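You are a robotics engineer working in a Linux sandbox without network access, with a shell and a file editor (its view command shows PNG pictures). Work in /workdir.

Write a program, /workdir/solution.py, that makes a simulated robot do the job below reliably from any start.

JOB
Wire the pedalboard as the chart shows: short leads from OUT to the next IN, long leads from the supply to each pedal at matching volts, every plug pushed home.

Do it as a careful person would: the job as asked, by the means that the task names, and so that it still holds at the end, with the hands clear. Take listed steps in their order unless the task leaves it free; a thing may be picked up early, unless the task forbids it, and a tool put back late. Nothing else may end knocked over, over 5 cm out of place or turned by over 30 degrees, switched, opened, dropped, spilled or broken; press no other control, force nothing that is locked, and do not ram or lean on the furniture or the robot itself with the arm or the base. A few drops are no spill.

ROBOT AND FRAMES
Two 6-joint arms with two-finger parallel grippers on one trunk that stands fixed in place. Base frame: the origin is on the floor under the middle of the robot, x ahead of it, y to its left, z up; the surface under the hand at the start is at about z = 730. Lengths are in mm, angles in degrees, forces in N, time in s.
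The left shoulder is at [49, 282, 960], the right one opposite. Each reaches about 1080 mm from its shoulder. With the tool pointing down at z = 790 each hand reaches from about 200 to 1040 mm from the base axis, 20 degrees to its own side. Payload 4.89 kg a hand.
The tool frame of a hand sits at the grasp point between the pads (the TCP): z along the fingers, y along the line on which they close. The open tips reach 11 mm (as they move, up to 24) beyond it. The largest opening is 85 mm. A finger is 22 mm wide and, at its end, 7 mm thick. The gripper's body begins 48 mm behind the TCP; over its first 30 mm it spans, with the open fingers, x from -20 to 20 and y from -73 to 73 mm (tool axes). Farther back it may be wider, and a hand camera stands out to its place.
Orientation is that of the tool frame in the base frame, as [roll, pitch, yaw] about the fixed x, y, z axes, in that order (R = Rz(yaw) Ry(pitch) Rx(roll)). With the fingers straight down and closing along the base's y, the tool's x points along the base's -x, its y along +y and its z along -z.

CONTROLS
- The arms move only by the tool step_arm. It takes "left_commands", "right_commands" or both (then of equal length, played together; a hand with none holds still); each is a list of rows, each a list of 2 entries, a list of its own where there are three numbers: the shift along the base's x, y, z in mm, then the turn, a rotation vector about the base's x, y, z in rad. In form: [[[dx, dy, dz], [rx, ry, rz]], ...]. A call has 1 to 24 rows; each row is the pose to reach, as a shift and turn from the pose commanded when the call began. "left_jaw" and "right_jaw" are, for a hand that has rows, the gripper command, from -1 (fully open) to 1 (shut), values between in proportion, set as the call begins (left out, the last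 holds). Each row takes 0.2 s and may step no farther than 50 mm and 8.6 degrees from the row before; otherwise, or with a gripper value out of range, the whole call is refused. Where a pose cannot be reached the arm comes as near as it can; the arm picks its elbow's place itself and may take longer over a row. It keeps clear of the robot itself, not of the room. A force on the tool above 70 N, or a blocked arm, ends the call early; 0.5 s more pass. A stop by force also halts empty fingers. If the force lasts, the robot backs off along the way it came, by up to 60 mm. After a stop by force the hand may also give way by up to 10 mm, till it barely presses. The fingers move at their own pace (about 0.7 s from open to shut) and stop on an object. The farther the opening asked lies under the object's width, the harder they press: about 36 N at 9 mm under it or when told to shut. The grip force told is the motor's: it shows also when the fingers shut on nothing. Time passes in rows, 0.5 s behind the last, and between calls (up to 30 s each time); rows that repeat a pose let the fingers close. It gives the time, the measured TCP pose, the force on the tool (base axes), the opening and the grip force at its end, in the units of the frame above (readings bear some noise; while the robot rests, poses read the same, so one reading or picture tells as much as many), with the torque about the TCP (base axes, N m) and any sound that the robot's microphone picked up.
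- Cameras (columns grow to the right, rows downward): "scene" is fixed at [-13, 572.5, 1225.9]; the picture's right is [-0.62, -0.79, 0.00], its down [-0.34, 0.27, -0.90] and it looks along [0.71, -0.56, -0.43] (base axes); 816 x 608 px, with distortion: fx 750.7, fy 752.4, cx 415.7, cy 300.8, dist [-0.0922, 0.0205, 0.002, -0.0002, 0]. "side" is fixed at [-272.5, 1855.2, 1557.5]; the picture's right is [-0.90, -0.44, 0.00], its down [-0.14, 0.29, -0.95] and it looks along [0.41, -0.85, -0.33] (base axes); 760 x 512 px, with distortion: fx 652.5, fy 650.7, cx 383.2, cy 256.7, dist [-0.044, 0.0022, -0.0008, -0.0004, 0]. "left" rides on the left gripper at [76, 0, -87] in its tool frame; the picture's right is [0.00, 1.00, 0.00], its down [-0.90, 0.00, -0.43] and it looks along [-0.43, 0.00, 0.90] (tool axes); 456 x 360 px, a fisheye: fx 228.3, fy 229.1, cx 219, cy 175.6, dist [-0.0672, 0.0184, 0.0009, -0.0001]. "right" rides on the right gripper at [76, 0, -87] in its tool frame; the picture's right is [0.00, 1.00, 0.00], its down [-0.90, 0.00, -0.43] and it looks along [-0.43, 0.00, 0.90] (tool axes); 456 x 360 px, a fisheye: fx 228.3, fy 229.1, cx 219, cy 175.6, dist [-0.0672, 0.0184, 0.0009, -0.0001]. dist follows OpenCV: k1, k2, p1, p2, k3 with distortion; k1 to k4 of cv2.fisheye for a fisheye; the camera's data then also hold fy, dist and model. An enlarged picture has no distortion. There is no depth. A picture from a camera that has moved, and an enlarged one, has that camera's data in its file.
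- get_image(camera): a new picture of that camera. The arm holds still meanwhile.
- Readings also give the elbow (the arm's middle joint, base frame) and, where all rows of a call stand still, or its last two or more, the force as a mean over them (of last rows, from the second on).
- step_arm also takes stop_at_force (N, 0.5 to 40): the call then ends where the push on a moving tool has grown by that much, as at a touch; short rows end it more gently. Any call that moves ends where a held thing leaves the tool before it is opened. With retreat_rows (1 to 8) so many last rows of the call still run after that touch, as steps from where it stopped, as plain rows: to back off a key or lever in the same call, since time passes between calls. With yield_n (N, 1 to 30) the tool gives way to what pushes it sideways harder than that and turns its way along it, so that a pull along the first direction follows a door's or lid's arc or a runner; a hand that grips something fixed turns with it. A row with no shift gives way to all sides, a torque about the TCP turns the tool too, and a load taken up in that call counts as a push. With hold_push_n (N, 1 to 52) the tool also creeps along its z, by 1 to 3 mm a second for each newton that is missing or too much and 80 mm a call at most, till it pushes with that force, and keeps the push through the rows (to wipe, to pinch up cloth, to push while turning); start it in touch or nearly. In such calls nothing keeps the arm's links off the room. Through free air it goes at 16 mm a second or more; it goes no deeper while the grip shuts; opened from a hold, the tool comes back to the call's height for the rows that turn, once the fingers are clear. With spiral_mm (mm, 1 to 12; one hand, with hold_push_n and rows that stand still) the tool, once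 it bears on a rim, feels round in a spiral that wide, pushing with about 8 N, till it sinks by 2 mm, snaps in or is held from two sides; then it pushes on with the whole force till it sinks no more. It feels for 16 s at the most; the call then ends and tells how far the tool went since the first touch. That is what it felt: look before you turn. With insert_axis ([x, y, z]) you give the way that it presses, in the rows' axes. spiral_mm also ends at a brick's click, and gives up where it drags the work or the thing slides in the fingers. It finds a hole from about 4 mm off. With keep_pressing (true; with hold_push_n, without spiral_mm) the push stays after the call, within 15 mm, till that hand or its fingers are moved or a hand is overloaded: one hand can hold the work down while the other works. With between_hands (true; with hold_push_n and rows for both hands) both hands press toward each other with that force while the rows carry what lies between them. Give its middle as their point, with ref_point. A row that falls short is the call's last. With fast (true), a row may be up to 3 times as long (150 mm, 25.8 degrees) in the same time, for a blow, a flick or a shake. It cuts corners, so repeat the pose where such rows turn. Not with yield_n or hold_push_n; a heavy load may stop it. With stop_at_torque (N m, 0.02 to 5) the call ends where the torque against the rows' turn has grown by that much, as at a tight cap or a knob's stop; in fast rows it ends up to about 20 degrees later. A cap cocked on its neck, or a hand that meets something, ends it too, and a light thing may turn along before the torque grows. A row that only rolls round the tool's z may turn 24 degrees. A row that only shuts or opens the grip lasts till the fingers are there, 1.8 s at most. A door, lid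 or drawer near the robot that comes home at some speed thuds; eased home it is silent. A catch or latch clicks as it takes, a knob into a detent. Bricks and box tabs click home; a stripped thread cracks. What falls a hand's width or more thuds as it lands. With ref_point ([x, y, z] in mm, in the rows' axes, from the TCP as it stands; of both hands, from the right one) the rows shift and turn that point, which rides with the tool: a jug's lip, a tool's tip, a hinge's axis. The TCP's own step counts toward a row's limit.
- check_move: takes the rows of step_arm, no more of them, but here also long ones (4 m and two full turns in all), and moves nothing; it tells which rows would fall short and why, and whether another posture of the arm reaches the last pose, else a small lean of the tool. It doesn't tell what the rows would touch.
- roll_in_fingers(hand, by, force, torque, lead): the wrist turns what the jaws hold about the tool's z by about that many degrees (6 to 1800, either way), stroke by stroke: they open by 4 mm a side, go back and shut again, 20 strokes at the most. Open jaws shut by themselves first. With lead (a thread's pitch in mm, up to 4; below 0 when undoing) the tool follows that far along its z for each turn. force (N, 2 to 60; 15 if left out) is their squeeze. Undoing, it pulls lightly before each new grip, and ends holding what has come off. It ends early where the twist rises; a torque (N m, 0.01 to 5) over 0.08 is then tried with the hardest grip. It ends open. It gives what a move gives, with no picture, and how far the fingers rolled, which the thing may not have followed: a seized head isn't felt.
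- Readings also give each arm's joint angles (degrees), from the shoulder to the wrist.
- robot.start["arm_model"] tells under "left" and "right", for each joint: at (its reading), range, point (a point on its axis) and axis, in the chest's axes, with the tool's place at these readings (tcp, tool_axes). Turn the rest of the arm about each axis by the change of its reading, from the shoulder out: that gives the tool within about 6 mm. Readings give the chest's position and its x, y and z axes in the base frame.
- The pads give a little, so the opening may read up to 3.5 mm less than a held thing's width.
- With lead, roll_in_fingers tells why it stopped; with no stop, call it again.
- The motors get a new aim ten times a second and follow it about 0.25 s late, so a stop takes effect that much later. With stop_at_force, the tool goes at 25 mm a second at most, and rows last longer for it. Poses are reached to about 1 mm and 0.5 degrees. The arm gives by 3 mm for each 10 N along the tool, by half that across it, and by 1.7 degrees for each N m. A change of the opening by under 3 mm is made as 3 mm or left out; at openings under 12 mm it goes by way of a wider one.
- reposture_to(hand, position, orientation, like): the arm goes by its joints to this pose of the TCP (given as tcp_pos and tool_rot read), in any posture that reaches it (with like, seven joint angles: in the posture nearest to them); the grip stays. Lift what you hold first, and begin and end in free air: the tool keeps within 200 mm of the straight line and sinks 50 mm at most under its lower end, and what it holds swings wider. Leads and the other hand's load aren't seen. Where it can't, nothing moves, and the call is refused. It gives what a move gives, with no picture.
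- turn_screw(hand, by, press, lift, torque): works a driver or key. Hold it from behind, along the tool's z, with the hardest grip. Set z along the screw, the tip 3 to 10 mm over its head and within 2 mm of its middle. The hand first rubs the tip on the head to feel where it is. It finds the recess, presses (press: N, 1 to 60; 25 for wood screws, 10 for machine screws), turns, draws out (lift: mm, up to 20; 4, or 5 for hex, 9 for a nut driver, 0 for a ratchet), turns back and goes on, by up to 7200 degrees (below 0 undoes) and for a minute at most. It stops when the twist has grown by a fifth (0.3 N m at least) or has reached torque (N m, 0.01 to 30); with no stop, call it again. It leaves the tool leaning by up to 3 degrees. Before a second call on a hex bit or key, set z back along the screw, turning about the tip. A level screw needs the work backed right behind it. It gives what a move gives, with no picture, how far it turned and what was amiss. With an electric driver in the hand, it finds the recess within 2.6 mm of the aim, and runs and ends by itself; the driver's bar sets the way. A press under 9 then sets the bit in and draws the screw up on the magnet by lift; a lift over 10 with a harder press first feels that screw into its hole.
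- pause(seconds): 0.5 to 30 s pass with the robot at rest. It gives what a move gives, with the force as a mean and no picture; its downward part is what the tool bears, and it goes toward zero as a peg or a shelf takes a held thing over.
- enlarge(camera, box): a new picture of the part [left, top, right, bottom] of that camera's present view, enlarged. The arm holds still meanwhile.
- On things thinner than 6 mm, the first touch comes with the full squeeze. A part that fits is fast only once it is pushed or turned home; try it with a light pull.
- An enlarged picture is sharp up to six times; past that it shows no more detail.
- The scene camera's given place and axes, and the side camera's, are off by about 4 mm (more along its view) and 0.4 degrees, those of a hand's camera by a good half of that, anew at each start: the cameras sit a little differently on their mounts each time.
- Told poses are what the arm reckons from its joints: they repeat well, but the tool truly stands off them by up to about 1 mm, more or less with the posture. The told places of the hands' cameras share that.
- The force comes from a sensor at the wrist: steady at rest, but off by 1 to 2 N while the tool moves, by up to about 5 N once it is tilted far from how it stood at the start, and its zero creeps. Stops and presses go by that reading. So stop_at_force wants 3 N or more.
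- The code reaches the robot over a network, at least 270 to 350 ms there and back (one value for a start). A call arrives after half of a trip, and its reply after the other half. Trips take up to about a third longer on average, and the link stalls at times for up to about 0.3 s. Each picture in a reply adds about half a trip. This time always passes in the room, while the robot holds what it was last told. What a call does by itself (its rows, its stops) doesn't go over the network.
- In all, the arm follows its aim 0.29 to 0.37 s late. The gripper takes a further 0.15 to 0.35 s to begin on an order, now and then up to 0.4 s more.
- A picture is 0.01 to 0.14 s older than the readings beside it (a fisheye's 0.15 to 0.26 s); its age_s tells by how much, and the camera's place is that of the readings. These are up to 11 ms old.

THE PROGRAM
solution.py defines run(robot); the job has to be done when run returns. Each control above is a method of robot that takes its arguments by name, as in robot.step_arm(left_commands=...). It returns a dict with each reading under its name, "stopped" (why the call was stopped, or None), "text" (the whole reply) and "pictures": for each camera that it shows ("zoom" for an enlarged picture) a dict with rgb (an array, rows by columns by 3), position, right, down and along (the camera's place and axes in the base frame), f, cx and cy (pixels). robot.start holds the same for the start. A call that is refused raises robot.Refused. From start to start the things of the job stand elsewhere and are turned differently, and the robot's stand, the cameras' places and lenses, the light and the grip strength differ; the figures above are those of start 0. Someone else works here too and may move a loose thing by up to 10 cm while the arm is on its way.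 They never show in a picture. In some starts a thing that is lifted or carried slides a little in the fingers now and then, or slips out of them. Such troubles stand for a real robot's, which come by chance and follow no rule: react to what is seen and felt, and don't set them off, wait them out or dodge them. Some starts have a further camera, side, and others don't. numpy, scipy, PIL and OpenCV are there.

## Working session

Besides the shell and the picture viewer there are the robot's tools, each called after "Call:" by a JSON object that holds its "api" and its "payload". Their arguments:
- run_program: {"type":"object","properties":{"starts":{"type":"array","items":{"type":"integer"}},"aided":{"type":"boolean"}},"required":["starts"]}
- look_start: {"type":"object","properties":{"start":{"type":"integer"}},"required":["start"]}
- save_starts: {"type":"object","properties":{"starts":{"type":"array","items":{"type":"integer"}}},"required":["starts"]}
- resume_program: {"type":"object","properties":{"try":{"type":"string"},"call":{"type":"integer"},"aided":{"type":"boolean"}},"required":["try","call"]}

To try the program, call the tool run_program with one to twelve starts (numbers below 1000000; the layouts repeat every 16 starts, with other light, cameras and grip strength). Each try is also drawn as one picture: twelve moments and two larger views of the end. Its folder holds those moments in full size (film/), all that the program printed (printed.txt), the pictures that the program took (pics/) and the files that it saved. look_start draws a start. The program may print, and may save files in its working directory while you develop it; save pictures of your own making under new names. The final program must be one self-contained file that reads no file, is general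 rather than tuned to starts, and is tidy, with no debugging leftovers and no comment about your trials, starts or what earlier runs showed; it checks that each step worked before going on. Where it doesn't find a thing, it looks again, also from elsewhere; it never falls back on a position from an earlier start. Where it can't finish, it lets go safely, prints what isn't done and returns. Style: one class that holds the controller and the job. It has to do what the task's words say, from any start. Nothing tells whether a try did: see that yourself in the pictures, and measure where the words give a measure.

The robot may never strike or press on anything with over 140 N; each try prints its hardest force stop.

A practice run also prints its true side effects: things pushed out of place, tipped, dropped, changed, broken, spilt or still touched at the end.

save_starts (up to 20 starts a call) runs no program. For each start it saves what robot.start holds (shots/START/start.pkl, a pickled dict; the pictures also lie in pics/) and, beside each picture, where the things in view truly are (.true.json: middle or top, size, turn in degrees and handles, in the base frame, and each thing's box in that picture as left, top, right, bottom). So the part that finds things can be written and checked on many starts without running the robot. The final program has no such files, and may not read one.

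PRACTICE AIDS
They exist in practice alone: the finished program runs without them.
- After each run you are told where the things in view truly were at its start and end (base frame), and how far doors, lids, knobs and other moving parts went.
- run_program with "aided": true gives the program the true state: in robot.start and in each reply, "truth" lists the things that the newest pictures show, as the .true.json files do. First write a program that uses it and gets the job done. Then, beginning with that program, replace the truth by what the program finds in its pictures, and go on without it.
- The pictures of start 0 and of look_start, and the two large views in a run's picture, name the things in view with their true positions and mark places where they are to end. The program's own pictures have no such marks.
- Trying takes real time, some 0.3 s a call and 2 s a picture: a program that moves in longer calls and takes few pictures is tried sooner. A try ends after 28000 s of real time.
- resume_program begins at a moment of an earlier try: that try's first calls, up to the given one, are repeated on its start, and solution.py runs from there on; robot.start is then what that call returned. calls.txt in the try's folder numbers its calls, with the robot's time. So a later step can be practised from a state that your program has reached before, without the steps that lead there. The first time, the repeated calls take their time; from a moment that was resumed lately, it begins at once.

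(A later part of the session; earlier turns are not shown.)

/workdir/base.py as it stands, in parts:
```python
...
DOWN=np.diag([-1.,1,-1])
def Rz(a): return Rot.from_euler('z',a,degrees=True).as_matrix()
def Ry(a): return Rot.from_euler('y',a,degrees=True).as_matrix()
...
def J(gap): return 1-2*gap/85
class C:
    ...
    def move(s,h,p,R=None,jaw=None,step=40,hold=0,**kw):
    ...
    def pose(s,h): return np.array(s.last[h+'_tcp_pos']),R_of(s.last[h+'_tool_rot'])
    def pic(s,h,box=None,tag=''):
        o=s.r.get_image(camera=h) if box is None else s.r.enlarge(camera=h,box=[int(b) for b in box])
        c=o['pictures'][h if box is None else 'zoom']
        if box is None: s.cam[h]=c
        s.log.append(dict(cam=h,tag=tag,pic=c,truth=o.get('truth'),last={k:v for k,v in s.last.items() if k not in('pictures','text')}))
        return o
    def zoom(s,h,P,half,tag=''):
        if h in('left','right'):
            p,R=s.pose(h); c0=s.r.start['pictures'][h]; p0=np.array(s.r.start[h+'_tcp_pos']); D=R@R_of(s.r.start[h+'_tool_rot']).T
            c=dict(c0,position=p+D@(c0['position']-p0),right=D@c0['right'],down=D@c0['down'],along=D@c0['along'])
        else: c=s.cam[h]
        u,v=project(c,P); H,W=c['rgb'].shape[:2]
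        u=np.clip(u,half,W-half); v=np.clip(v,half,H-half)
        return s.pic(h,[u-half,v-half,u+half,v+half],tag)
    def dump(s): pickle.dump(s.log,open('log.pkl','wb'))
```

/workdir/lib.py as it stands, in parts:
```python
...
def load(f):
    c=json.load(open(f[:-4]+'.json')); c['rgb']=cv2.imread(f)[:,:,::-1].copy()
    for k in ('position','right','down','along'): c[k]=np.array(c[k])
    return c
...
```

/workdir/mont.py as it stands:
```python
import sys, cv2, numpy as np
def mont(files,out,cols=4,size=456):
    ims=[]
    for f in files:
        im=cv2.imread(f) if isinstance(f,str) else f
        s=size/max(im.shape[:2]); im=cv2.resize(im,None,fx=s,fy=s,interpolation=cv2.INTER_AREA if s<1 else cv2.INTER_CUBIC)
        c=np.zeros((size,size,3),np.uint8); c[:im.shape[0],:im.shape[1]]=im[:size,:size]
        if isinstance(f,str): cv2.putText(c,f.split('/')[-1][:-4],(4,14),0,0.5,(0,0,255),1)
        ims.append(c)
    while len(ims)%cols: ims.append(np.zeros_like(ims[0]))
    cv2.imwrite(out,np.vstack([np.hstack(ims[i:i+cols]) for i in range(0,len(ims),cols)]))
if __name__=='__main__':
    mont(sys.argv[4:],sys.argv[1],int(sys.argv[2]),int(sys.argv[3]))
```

View /workdir/v/m.png

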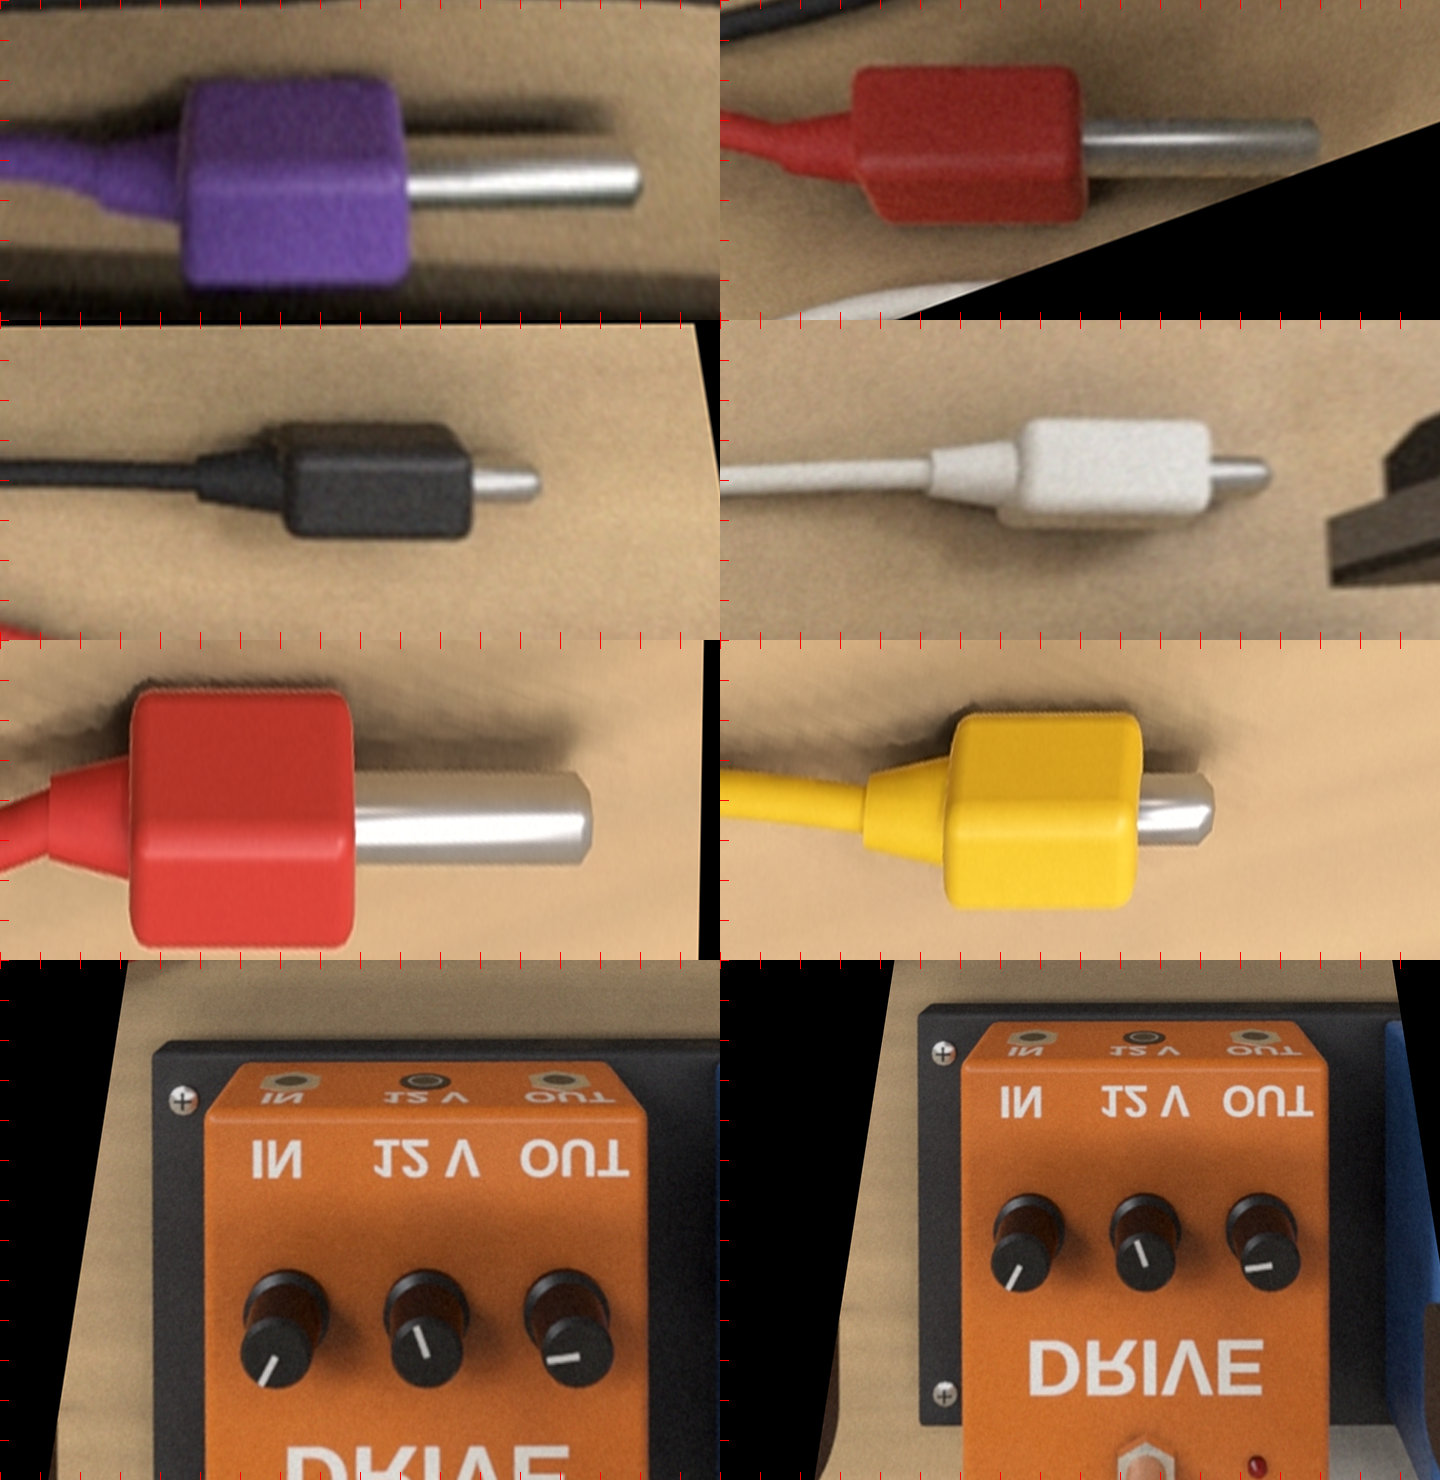

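```bash
cd /workdir && cat > exp.py <<'EOF'
def plugs(truth,col):
    lead=[t for t in truth if t['name'].startswith(col) and t['name'].endswith('lead')]
    out=[]
    for t in truth:
        if t['name'].startswith(col) and t['name'].endswith('plug'):
            c=np.array(t['centre']); ends=np.array(lead[0]['corners']); e=ends[np.argmin(np.linalg.norm(ends-c,axis=1))]
            d=c-e; out.append((c,d/np.linalg.norm(d),t))
    return out
def run(robot):
    c=C(robot); h='left'
    c.move('right',[450,-450,1000],DOWN,jaw=-1)
    for g in (24,12):
        c.move(h,[560,420,765],DOWN,jaw=J(g),hold=2)
        c.move(h,[560,420,745],DOWN,step=1,stop_at_force=4)
        c.move(h,[560,420,765],DOWN)
    P,e,t=max(plugs(robot.start['truth'],'red'),key=lambda p:p[0][1])
    a=np.degrees(np.arctan2(e[1],e[0])); g=P-12*e; R=Rz(a)@DOWN
    c.move(h,[g[0],g[1],790],R,jaw=J(26),hold=1)
    c.zoom(h,P,60,'hover')
    c.move(h,[g[0],g[1],756],R,hold=1)
    c.zoom(h,P,60,'down')
    c.move(h,[g[0],g[1],756],R,jaw=1,hold=3)
    c.zoom(h,P,60,'grip')
    c.move(h,[g[0],g[1],790],R)
    c.move(h,[620,280,790],Rz(45)@DOWN)
    c.pic('scene')
    S=np.array([724,184,771.])
    z=756+(771-737)
    c.move(h,[724-46-8,184,z],DOWN,hold=1)
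    c.zoom(h,S-[25,0,0],60,'pre')
    c.zoom('scene',S-[25,0,0],60,'pre')
    c.pic('scene')
    # side view by the right hand
    c.move('right',[640,-60,900],DOWN)
    c.move('right',[680,20,830],Rz(90)@Ry(-35)@DOWN,hold=1)
    c.pic('right')
    c.zoom('right',S-[35,0,0],45,'side')
    for x in np.arange(724-46-2,724-14,2.0):
        o=c.move(h,[x,184,z],DOWN,hold=2)
        if 'sound' in o['text'] or 'heard' in o['text']: print(o['text'])
        if abs(o['left_force'][0])>35: break
    c.zoom('right',S-[35,0,0],45,'side in')
    c.zoom(h,S-[25,0,0],60,'in')
    p=c.cmd[h][0]
    c.move(h,p,DOWN,jaw=J(22),hold=2)
    c.move(h,p+[0,0,60],DOWN)
    c.zoom('right',S-[35,0,0],45,'side released')
    c.zoom(h,S-[25,0,0],60,'released')
    o=c.pic('scene'); print([(p[0],p[1].round(2),p[2]) for p in plugs(o['truth'],'red')])
    c.dump()
EOF
cat base.py exp.py > solution.py
```

```text
(no output)
```

Call:
{"api": "run_program", "payload": {"starts": [0], "aided": true}}

```text
start 0: the program ran to its end; ended at 70 s after 48 calls; force stops 0; side effects: none; picture: runs/004_start0/film.png
truly, at the start (base frame, mm): red patch lead middle [682.0, 245.0, 736.0]; red patch plug middle [716.0, 358.0, 737.0], turned 162.0 degrees; red patch plug middle [638.0, 135.0, 737.0], turned -20.0 degrees; purple patch lead middle [713.0, -199.0, 733.0]; purple patch plug middle [705.0, -81.0, 737.0], turned 99.0 degrees; purple patch plug middle [725.0, -316.0, 737.0], turned 104.0 degrees; black power lead middle [677.0, 59.0, 732.0]; black power plug middle [666.0, 305.0, 736.0], turned -85.0 degrees; black power plug middle [689.0, -186.0, 736.0], turned -78.0 degrees; white power lead middle [618.0, 39.0, 732.0]; white power plug middle [633.0, 285.0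, 736.0], turned 85.0 degrees; white power plug middle [603.0, -206.0, 736.0], turned 78.0 degrees; yellow power lead middle [537.0, 121.0, 732.0]; yellow power plug middle [596.0, 360.0, 736.0], turned 76.0 degrees; yellow power plug middle [479.0, -117.0, 736.0], turned 94.0 degrees
truly, at the end (base frame, mm): red patch lead middle [620.0, 141.0, 764.0]; red patch plug middle [716.0, 181.0, 771.0], turned 90.0 degrees; red patch plug middle [626.0, 52.0, 740.0], turned 32.0 degrees; purple patch lead middle [713.0, -199.0, 733.0]; purple patch plug middle [705.0, -81.0, 737.0], turned 99.0 degrees; purple patch plug middle [725.0, -316.0, 737.0], turned 104.0 degrees; black power lead middle [677.0, 59.0, 732.0]; black power plug middle [666.0, 305.0, 736.0], turned -85.0 degrees; black power plug middle [689.0, -186.0, 736.0], turned -78.0 degrees; white power lead middle [616.0, 39.0, 732.0]; white power plug middle [633.0, 284.0, 736.0], turned -112.0 degrees; white power plug middle [603.0, -206.0, 736.0], turned 83.0 degrees; yellow power lead middle [537.0, 121.0, 732.0]; yellow power plug middle [596.0, 360.0, 736.0], turned 76.0 degrees; yellow power plug middle [479.0, -117.0, 736.0], turned 94.0 degrees; wiring chart middle [953.0, 14.0, 863.0], turned -89.0 degrees
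truly, parts that move: mailer right front ear turns from 90 (shut) to 0 (open) degrees: -0 at the start, -0 to -0 on the way, -0 at the end
] gap 14.0 35.9 None {}
move left [684. 184. 790.] -> [683.7, 182.3, 790.7] [-179.7, 0.2, 179.5] F [-2.1, -5.0, 3.1] M [-0.05, -0.04, -0.22] gap 14.0 35.6 None {}
move left [686. 184. 790.] -> [685.2, 182.4, 790.6] [-179.6, 0.2, 179.4] F [-2.4, -5.9, 2.4] M [-0.1, -0.03, -0.25] gap 14.0 35.7 None {}
move left [688. 184. 790.] -> [686.9, 182.4, 790.7] [-179.7, 0.2, 179.5] F [-4.0, -4.2, 3.8] M [-0.11, 0.02, -0.17] gap 14.0 36.2 None {}
move left [690. 184. 790.] -> [688.7, 182.3, 790.6] [-179.7, 0.1, 179.5] F [-4.9, -4.4, 3.4] M [-0.09, -0.04, -0.19] gap 14.0 35.8 None {}
move left [692. 184. 790.] -> [689.3, 182.5, 790.8] [-179.6, 0.0, 179.4] F [-7.5, -6.4, 3.0] M [-0.05, -0.02, -0.22] gap 14.0 36.2 None {}
move left [694. 184. 790.] -> [692.8, 182.3, 790.7] [-179.6, 0.1, 179.5] F [-4.5, -5.4, 1.4] M [-0.16, 0.01, -0.2] gap 14.0 35.7 None {}
move left [696. 184. 790.] -> [694.8, 182.3, 790.8] [-179.6, 0.1, 179.5] F [-5.0, -6.1, 2.0] M [-0.16, 0.0, -0.2] gap 14.0 35.3 None {}
move left [698. 184. 790.] -> [694.9, 182.2, 790.8] [-179.6, 0.0, 179.5] F [-10.8, -5.7, 3.3] M [-0.14, 0.0, -0.17] gap 14.0 35.4 None {}
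move left [700. 184. 790.] -> [695.5, 182.2, 790.7] [-179.7, -0.1, 179.6] F [-14.6, -4.2, 5.1] M [-0.15, 0.0, -0.13] gap 14.0 35.5 None {}
move left [702. 184. 790.] -> [696.0, 182.2, 790.7] [-179.6, -0.2, 179.6] F [-17.6, -6.0, 5.8] M [-0.13, 0.1, -0.15] gap 14.0 35.7 None {}
move left [704. 184. 790.] -> [697.3, 182.2, 790.9] [-179.7, -0.4, 179.7] F [-19.9, -4.8, 6.2] M [-0.01, 0.06, -0.08] gap 14.0 36.1 None {}
move left [706. 184. 790.] -> [703.1, 182.1, 790.2] [-179.7, -0.1, 179.5] F [-9.1, -5.9, 2.5] M [-0.06, 0.09, -0.16] gap 14.0 35.5 None {}
move left [708. 184. 790.] -> [703.7, 182.1, 790.2] [-179.6, -0.3, 179.6] F [-12.1, -6.8, 2.2] M [-0.1, 0.04, -0.16] gap 14.0 36.1 None {}
move left [708. 184. 790.] -> [703.7, 182.0, 790.1] [-179.6, -0.2, 179.6] F [0.1, 0.2, -0.2] M [-0.03, 0.01, 0.0] gap 21.8 0.0 None {}
move left [708. 184. 850.] -> [708.1, 184.5, 849.9] [-180.0, 0.1, -179.9] F [0.1, -0.3, -0.3] M [0.07, 0.01, 0.0] gap 21.8 0.1 None {}
[(array([716., 181., 771.]), array([ 1.  , -0.03,  0.  ]), {'name': 'red patch plug', 'centre': [716.0, 181.0, 771.0], 'size': [14.0, 14.0, 68.0], 'yaw': 90.0, 'tilt': 90, 'foot_top_z': [764.0, 778.0]}), (array([626.,  52., 740.]), array([ 0.71, -0.68, -0.19]), {'name': 'red patch plug', 'centre': [626.0, 52.0, 740.0], 'size': [14.0, 14.0, 68.0], 'yaw': 32.0, 'tilt': 80, 'foot_top_z': [725.0, 756.0]})]
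```

```bash
cd /workdir && cut -c1-260 runs/004_start0/printed.txt | head -42; python3 mont.py v/m.png 4 480 runs/004_start0/pics/0[0-9][1-9]*.png runs/004_start0/pics/0[1-9]0*.png
```

```text
move right [ 450. -450. 1000.] -> [449.8, -449.8, 1000.2] [179.9, -0.1, 180.0] F [-0.1, 0.6, 0.7] M [-0.08, -0.03, 0.02] gap 85.0 0.2 None {}
move left [560. 420. 765.] -> [560.0, 420.0, 764.8] [-180.0, 0.1, 179.9] F [-0.3, -0.7, -0.6] M [0.1, -0.05, 0.0] gap 24.2 0.1 None {}
move left [560. 420. 745.] -> [560.1, 419.8, 754.1] [-180.0, 0.1, 179.9] F [1.4, -0.2, 0.1] M [0.03, 0.2, 0.0] gap 24.2 0.2 stopped in row 13 (left hand): the force on the tool changed by as much as was asked; the commanded pose now lies on the row's line, as 
move left [560. 420. 765.] -> [559.7, 419.9, 764.9] [-180.0, 0.1, 179.9] F [0.8, 0.0, -0.7] M [0.0, 0.12, -0.01] gap 24.2 0.1 None {}
move left [560. 420. 765.] -> [559.8, 419.9, 764.9] [-180.0, 0.1, 179.9] F [0.8, -0.3, -0.7] M [0.04, 0.12, -0.01] gap 12.1 0.0 None {}
move left [560. 420. 745.] -> [560.0, 419.9, 754.4] [-180.0, 0.1, 179.9] F [0.0, -0.4, 0.8] M [0.07, 0.02, 0.01] gap 12.1 0.1 stopped in row 13 (left hand): the force on the tool changed by as much as was asked; the commanded pose now lies on the row's line, a
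move left [560. 420. 765.] -> [559.7, 419.8, 764.3] [-180.0, 0.1, 179.9] F [0.3, -0.2, 0.0] M [0.05, 0.04, 0.01] gap 12.1 0.0 None {}
move left [712.3 346.6 790. ] -> [712.3, 346.6, 790.0] [179.8, -0.1, -107.7] F [-0.1, 0.5, -0.3] M [-0.07, 0.0, -0.02] gap 26.1 0.1 None {}
move left [712.3 346.6 756. ] -> [712.1, 346.5, 755.4] [179.8, -0.1, -107.8] F [0.7, 0.0, 0.6] M [0.02, 0.1, 0.01] gap 26.1 0.0 None {}
move left [712.3 346.6 756. ] -> [712.2, 346.5, 755.5] [179.8, -0.1, -107.8] F [0.8, 0.2, 0.8] M [-0.01, 0.11, 0.02] gap 14.0 35.8 None {}
move left [712.3 346.6 790. ] -> [712.5, 346.9, 790.1] [179.8, -0.1, -107.8] F [0.2, -0.1, -0.9] M [0.01, 0.04, 0.0] gap 14.0 35.7 None {}
move left [620. 280. 790.] -> [619.9, 280.2, 790.0] [179.9, 0.0, -134.9] F [1.2, -0.2, -0.2] M [0.04, 0.17, 0.01] gap 14.0 36.1 None {}
move left [670. 184. 790.] -> [669.3, 184.4, 790.0] [-179.9, 0.1, 179.9] F [-0.1, 0.4, -0.7] M [-0.02, -0.02, -0.01] gap 14.0 36.0 None {}
move right [640. -60. 900.] -> [640.0, -59.8, 899.6] [-179.9, -0.2, 180.0] F [-0.3, 0.0, 0.2] M [-0.01, -0.06, -0.01] gap 85.0 0.1 None {}
move right [680.  20. 830.] -> [680.3, 20.0, 829.8] [179.8, 35.1, -90.2] F [1.9, 2.6, 0.3] M [-0.25, 0.21, 0.22] gap 85.0 0.0 None {}
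move left [676. 184. 790.] -> [675.9, 184.9, 789.9] [-179.9, 0.1, 180.0] F [-0.4, 0.1, -0.4] M [0.01, -0.06, -0.02] gap 14.0 35.4 None {}
move left [678. 184. 790.] -> [677.8, 184.1, 790.0] [-179.9, 0.1, 179.9] F [-0.2, -0.1, -0.4] M [0.0, 0.03, -0.03] gap 14.0 35.5 None {}
move left [680. 184. 790.] -> [677.9, 184.0, 790.1] [-179.9, 0.0, 179.9] F [-4.1, -0.5, 0.8] M [0.0, 0.06, -0.03] gap 14.0 35.6 None {}
move left [682. 184. 790.] -> [679.3, 183.1, 790.7] [-179.8, -0.1, 179.6] F [-9.7, -3.3, 2.9] M [-0.04, 0.04, -0.15] gap 14.0 35.9 None {}
move left [684. 184. 790.] -> [683.7, 182.3, 790.7] [-179.7, 0.2, 179.5] F [-2.1, -5.0, 3.1] M [-0.05, -0.04, -0.22] gap 14.0 35.6 None {}
move left [686. 184. 790.] -> [685.2, 182.4, 790.6] [-179.6, 0.2, 179.4] F [-2.4, -5.9, 2.4] M [-0.1, -0.03, -0.25] gap 14.0 35.7 None {}
move left [688. 184. 790.] -> [686.9, 182.4, 790.7] [-179.7, 0.2, 179.5] F [-4.0, -4.2, 3.8] M [-0.11, 0.02, -0.17] gap 14.0 36.2 None {}
move left [690. 184. 790.] -> [688.7, 182.3, 790.6] [-179.7, 0.1, 179.5] F [-4.9, -4.4, 3.4] M [-0.09, -0.04, -0.19] gap 14.0 35.8 None {}
move left [692. 184. 790.] -> [689.3, 182.5, 790.8] [-179.6, 0.0, 179.4] F [-7.5, -6.4, 3.0] M [-0.05, -0.02, -0.22] gap 14.0 36.2 None {}
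move left [694. 184. 790.] -> [692.8, 182.3, 790.7] [-179.6, 0.1, 179.5] F [-4.5, -5.4, 1.4] M [-0.16, 0.01, -0.2] gap 14.0 35.7 None {}
move left [696. 184. 790.] -> [694.8, 182.3, 790.8] [-179.6, 0.1, 179.5] F [-5.0, -6.1, 2.0] M [-0.16, 0.0, -0.2] gap 14.0 35.3 None {}
move left [698. 184. 790.] -> [694.9, 182.2, 790.8] [-179.6, 0.0, 179.5] F [-10.8, -5.7, 3.3] M [-0.14, 0.0, -0.17] gap 14.0 35.4 None {}
move left [700. 184. 790.] -> [695.5, 182.2, 790.7] [-179.7, -0.1, 179.6] F [-14.6, -4.2, 5.1] M [-0.15, 0.0, -0.13] gap 14.0 35.5 None {}
move left [702. 184. 790.] -> [696.0, 182.2, 790.7] [-179.6, -0.2, 179.6] F [-17.6, -6.0, 5.8] M [-0.13, 0.1, -0.15] gap 14.0 35.7 None {}
move left [704. 184. 790.] -> [697.3, 182.2, 790.9] [-179.7, -0.4, 179.7] F [-19.9, -4.8, 6.2] M [-0.01, 0.06, -0.08] gap 14.0 36.1 None {}
move left [706. 184. 790.] -> [703.1, 182.1, 790.2] [-179.7, -0.1, 179.5] F [-9.1, -5.9, 2.5] M [-0.06, 0.09, -0.16] gap 14.0 35.5 None {}
move left [708. 184. 790.] -> [703.7, 182.1, 790.2] [-179.6, -0.3, 179.6] F [-12.1, -6.8, 2.2] M [-0.1, 0.04, -0.16] gap 14.0 36.1 None {}
move left [708. 184. 790.] -> [703.7, 182.0, 790.1] [-179.6, -0.2, 179.6] F [0.1, 0.2, -0.2] M [-0.03, 0.01, 0.0] gap 21.8 0.0 None {}
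move left [708. 184. 850.] -> [708.1, 184.5, 849.9] [-180.0, 0.1, -179.9] F [0.1, -0.3, -0.3] M [0.07, 0.01, 0.0] gap 21.8 0.1 None {}
[(array([716., 181., 771.]), array([ 1.  , -0.03,  0.  ]), {'name': 'red patch plug', 'centre': [716.0, 181.0, 771.0], 'size': [14.0, 14.0, 68.0], 'yaw': 90.0, 'tilt': 90, 'foot_top_z': [764.0, 778.0]}), (array([626.,  52., 740.]), array([ 0.71, -0.68, -0.19])
```

View /workdir/v/m.png

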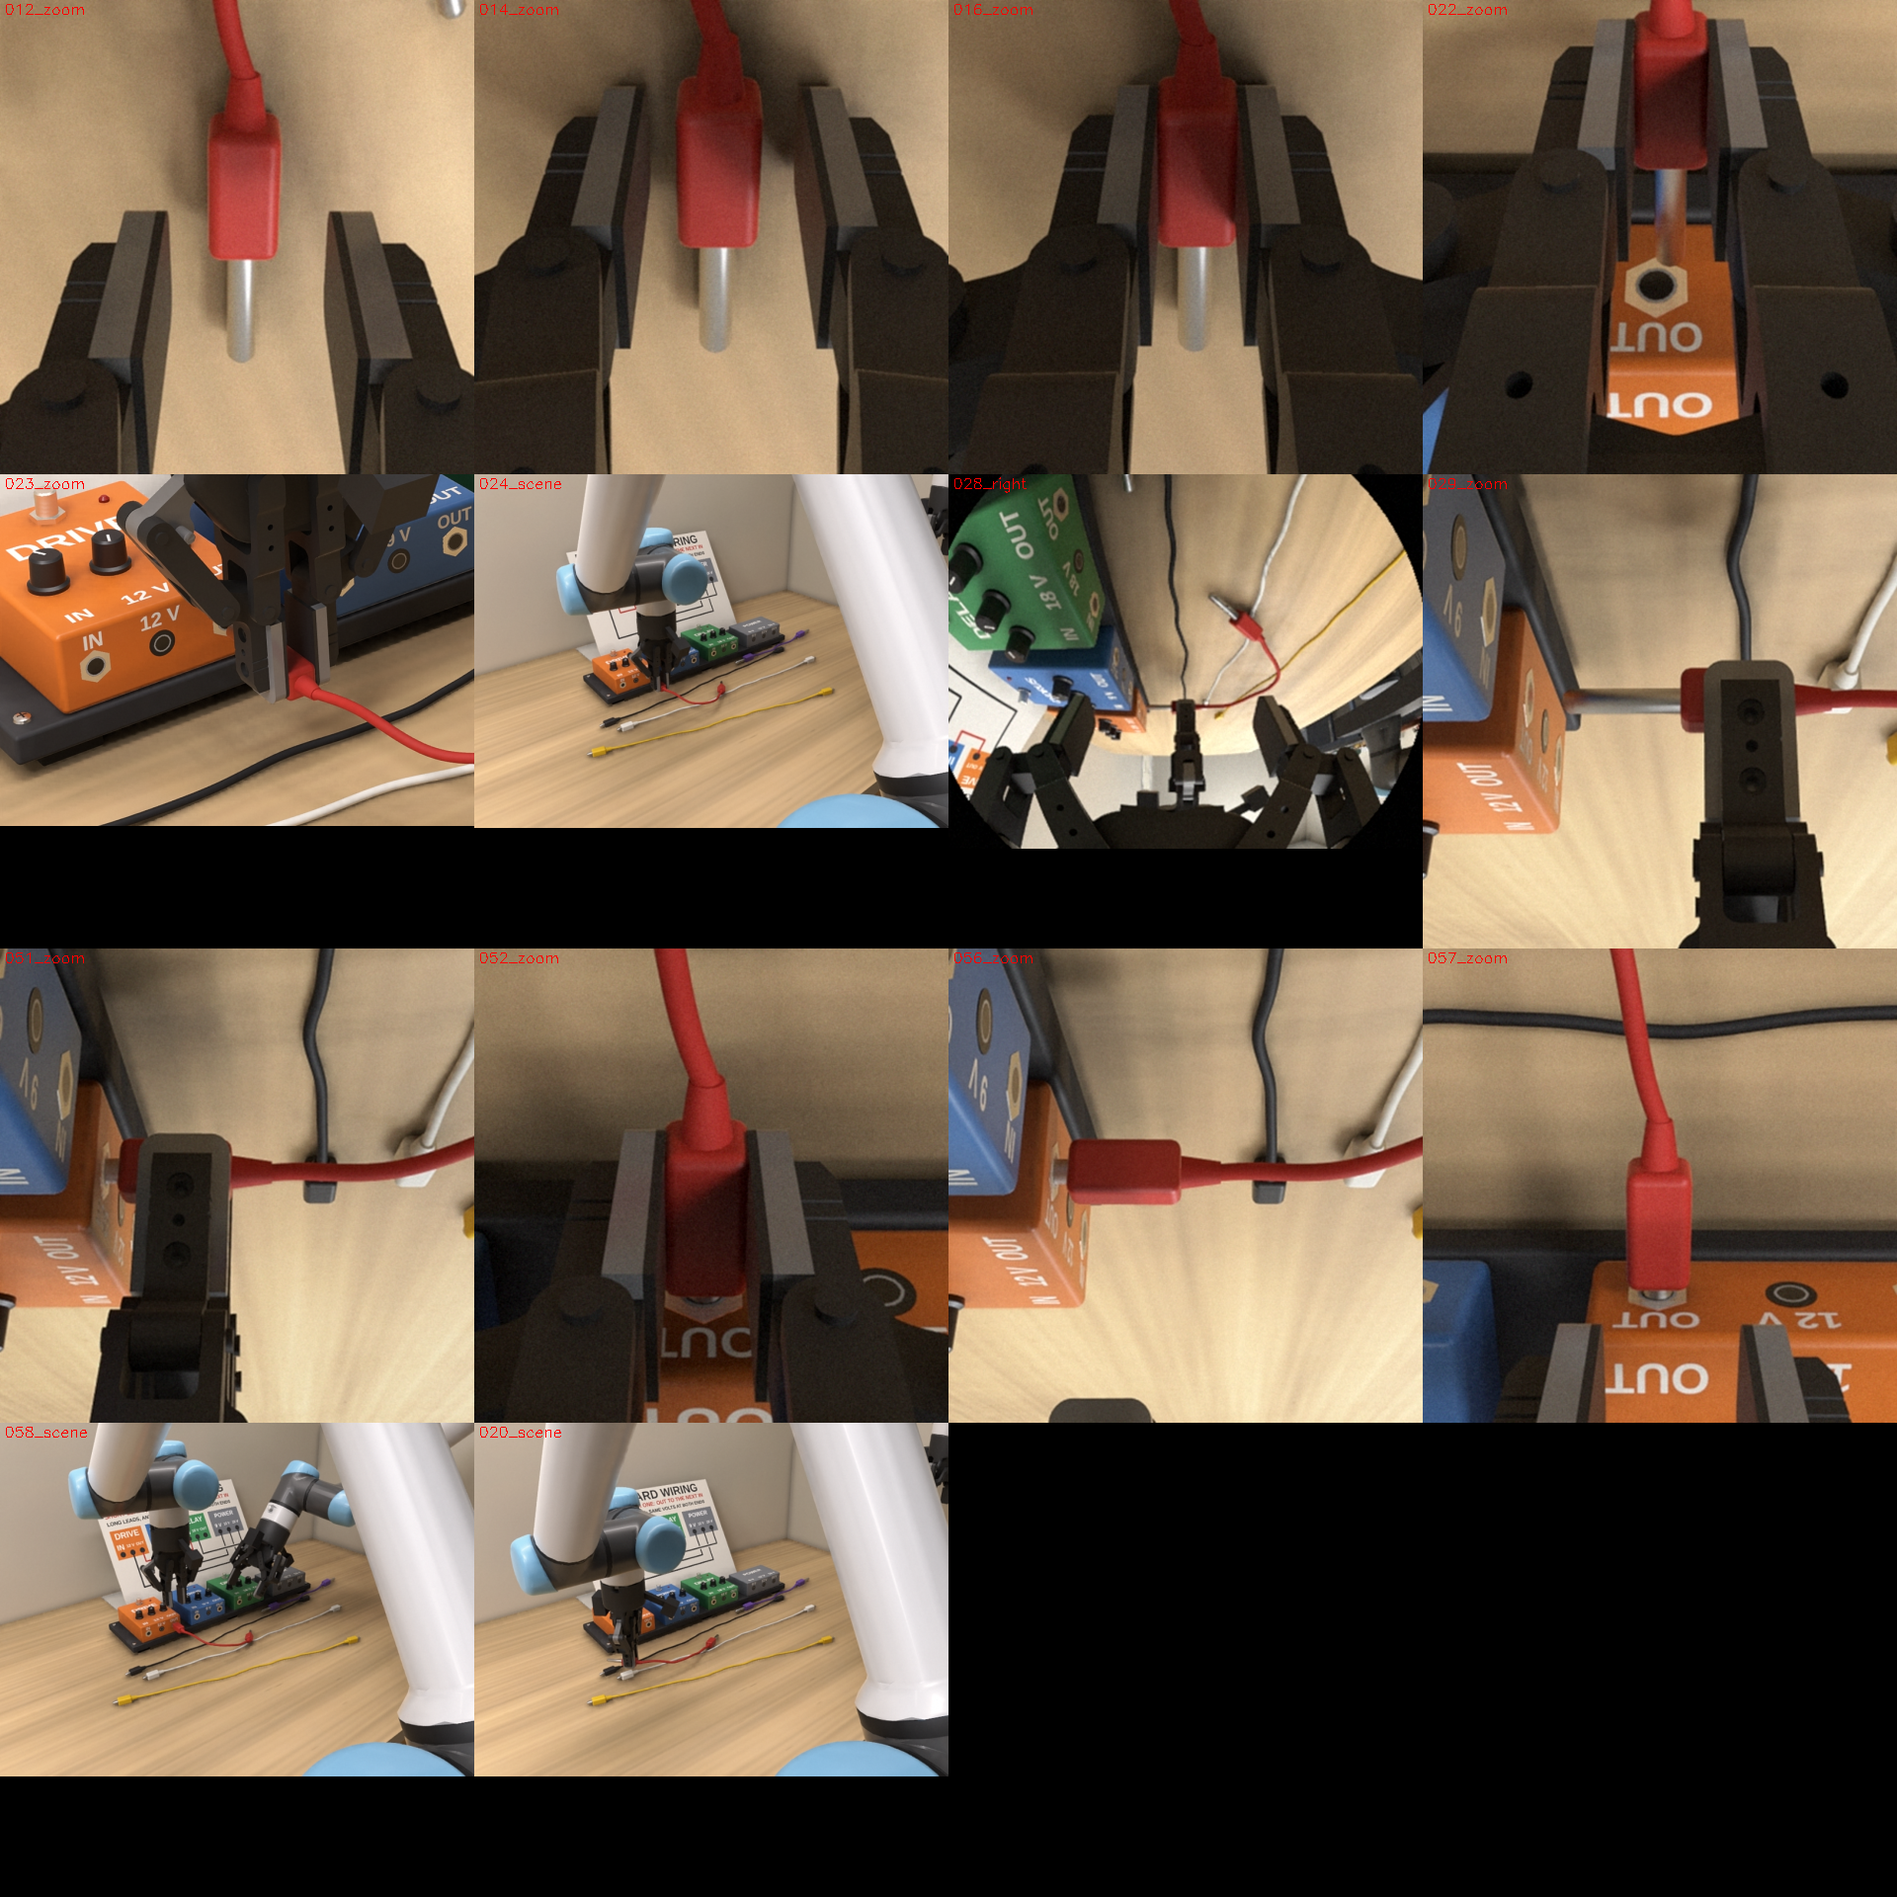

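```bash
cd /workdir && python3 -c "
from lib import *
s=pickle.load(open('shots/0/start.pkl','rb'))['pictures']['scene']
def gp(c,uv,z=730):
    n=cv2.undistortPoints(np.array([[uv]],float),np.array([[c['f'],0,c['cx']],[0,c['fy'],c['cy']],[0,0,1]]),c['dist'])[0,0]
    d=c['right']*n[0]+c['down']*n[1]+c['along']; return (c['position']+d*(z-c['position'][2])/d[2]).round()
print(gp(s,(540,201)),gp(s,(815,300)),gp(s,(700,520)),gp(s,(0,350)))
s=pickle.load(open('shots/3/start.pkl','rb'))['pictures']['scene']
print(gp(s,(1228-816,808-608)),gp(s,(1592-816,885-608)),gp(s,(1440-816,1215-608)))
s=pickle.load(open('shots/2/start.pkl','rb'))['pictures']['scene']
print(gp(s,(427,833-608)),gp(s,(792,905-608)),gp(s,(640,1215-608)))
s=pickle.load(open('shots/8/start.pkl','rb'))['pictures']['scene']
print(gp(s,(430,237)),gp(s,(802,307)),gp(s,(610,607)))
"
cat > exp.py <<'EOF'
def plugs(truth,col):
    lead=[t for t in truth if t['name'].startswith(col) and t['name'].endswith('lead')]
    out=[]
    for t in truth:
        if t['name'].startswith(col) and t['name'].endswith('plug') and lead:
            c=np.array(t['centre']); ends=np.array(lead[0]['corners']); e=ends[np.argmin(np.linalg.norm(ends-c,axis=1))]
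            d=c-e; out.append((c,d/np.linalg.norm(d),t))
    return out
def run(robot):
    c=C(robot)
    T=robot.start['truth']
    c.move('right',[660,-210,1030],Ry(8)@DOWN,jaw=-1)
    c.move('left',[660,240,1030],Ry(8)@DOWN,jaw=-1,hold=1)
    for h in ('left','right'):
        c.pic(h,tag='survey')
        for box in ([60,0,240,180],[200,0,380,180]):
            c.pic(h,box,'survey')
    c.move('right',[450,-420,1000],DOWN)
    h='left'
    for col in ('black','white','red','yellow'):
        P,e,t=max(plugs(T,col),key=lambda p:p[0][1])
        a=np.degrees(np.arctan2(e[1],e[0])); R=Rz(a)@DOWN
        c.move(h,[*(P+40*e)[:2],840],R,jaw=J(60),hold=1)
        o=c.zoom(h,P,55,'top '+col)
    P,e,t=max(plugs(o['truth'],col),key=lambda p:p[0][1])
    g=P-2*e
    c.move(h,[g[0],g[1],790],R,jaw=J(24),hold=1)
    c.zoom(h,P,55,'hover')
    c.move(h,[g[0],g[1],756],R,hold=1)
    c.move(h,[g[0],g[1],756],R,jaw=1,hold=3)
    def rel():
        p,R=c.pose(h)
        o=c.zoom(h,p+R@[0,0,18],50,'hand')
        P,e,t=min(plugs(o['truth'],col),key=lambda q:np.linalg.norm(q[0]-p))
        print('REL',o['time_s'] if 'time_s' in o else c.last['time_s'],(R.T@(P-p)).round(1),(R.T@e).round(2),t['tilt'],c.last[h+'_finger_gap'],c.last[h+'_gripper_force'])
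    rel()
    c.move(h,[g[0],g[1],800],R); rel()
    for k in range(4):
        c.move(h,[500,100,810],Rz(30)@DOWN); rel()
        c.move(h,[540,250,790],Rz(90)@DOWN); rel()
    c.move(h,[540,250,757]); c.move(h,[540,250,757],jaw=J(24),hold=2); c.move(h,[540,250,850])
    print(robot.check_move(left_commands=[[[100,-300,0],[0,0,1.2]],[[100,-700,0],[0,0,2.5]]]))
    c.dump()
EOF
cat base.py exp.py > solution.py
```

```text
[1037. -598.  730.] [ 419. -578.  730.] [251.  14. 730.] [1043.  476.  730.]
[1092. -667.  730.] [ 311. -674.  730.] [306. 171. 730.]
[1010. -564.  730.] [ 240. -565.  730.] [230. 267. 730.]
[1003. -517.  730.] [ 248. -547.  730.] [248. 281. 730.]
```

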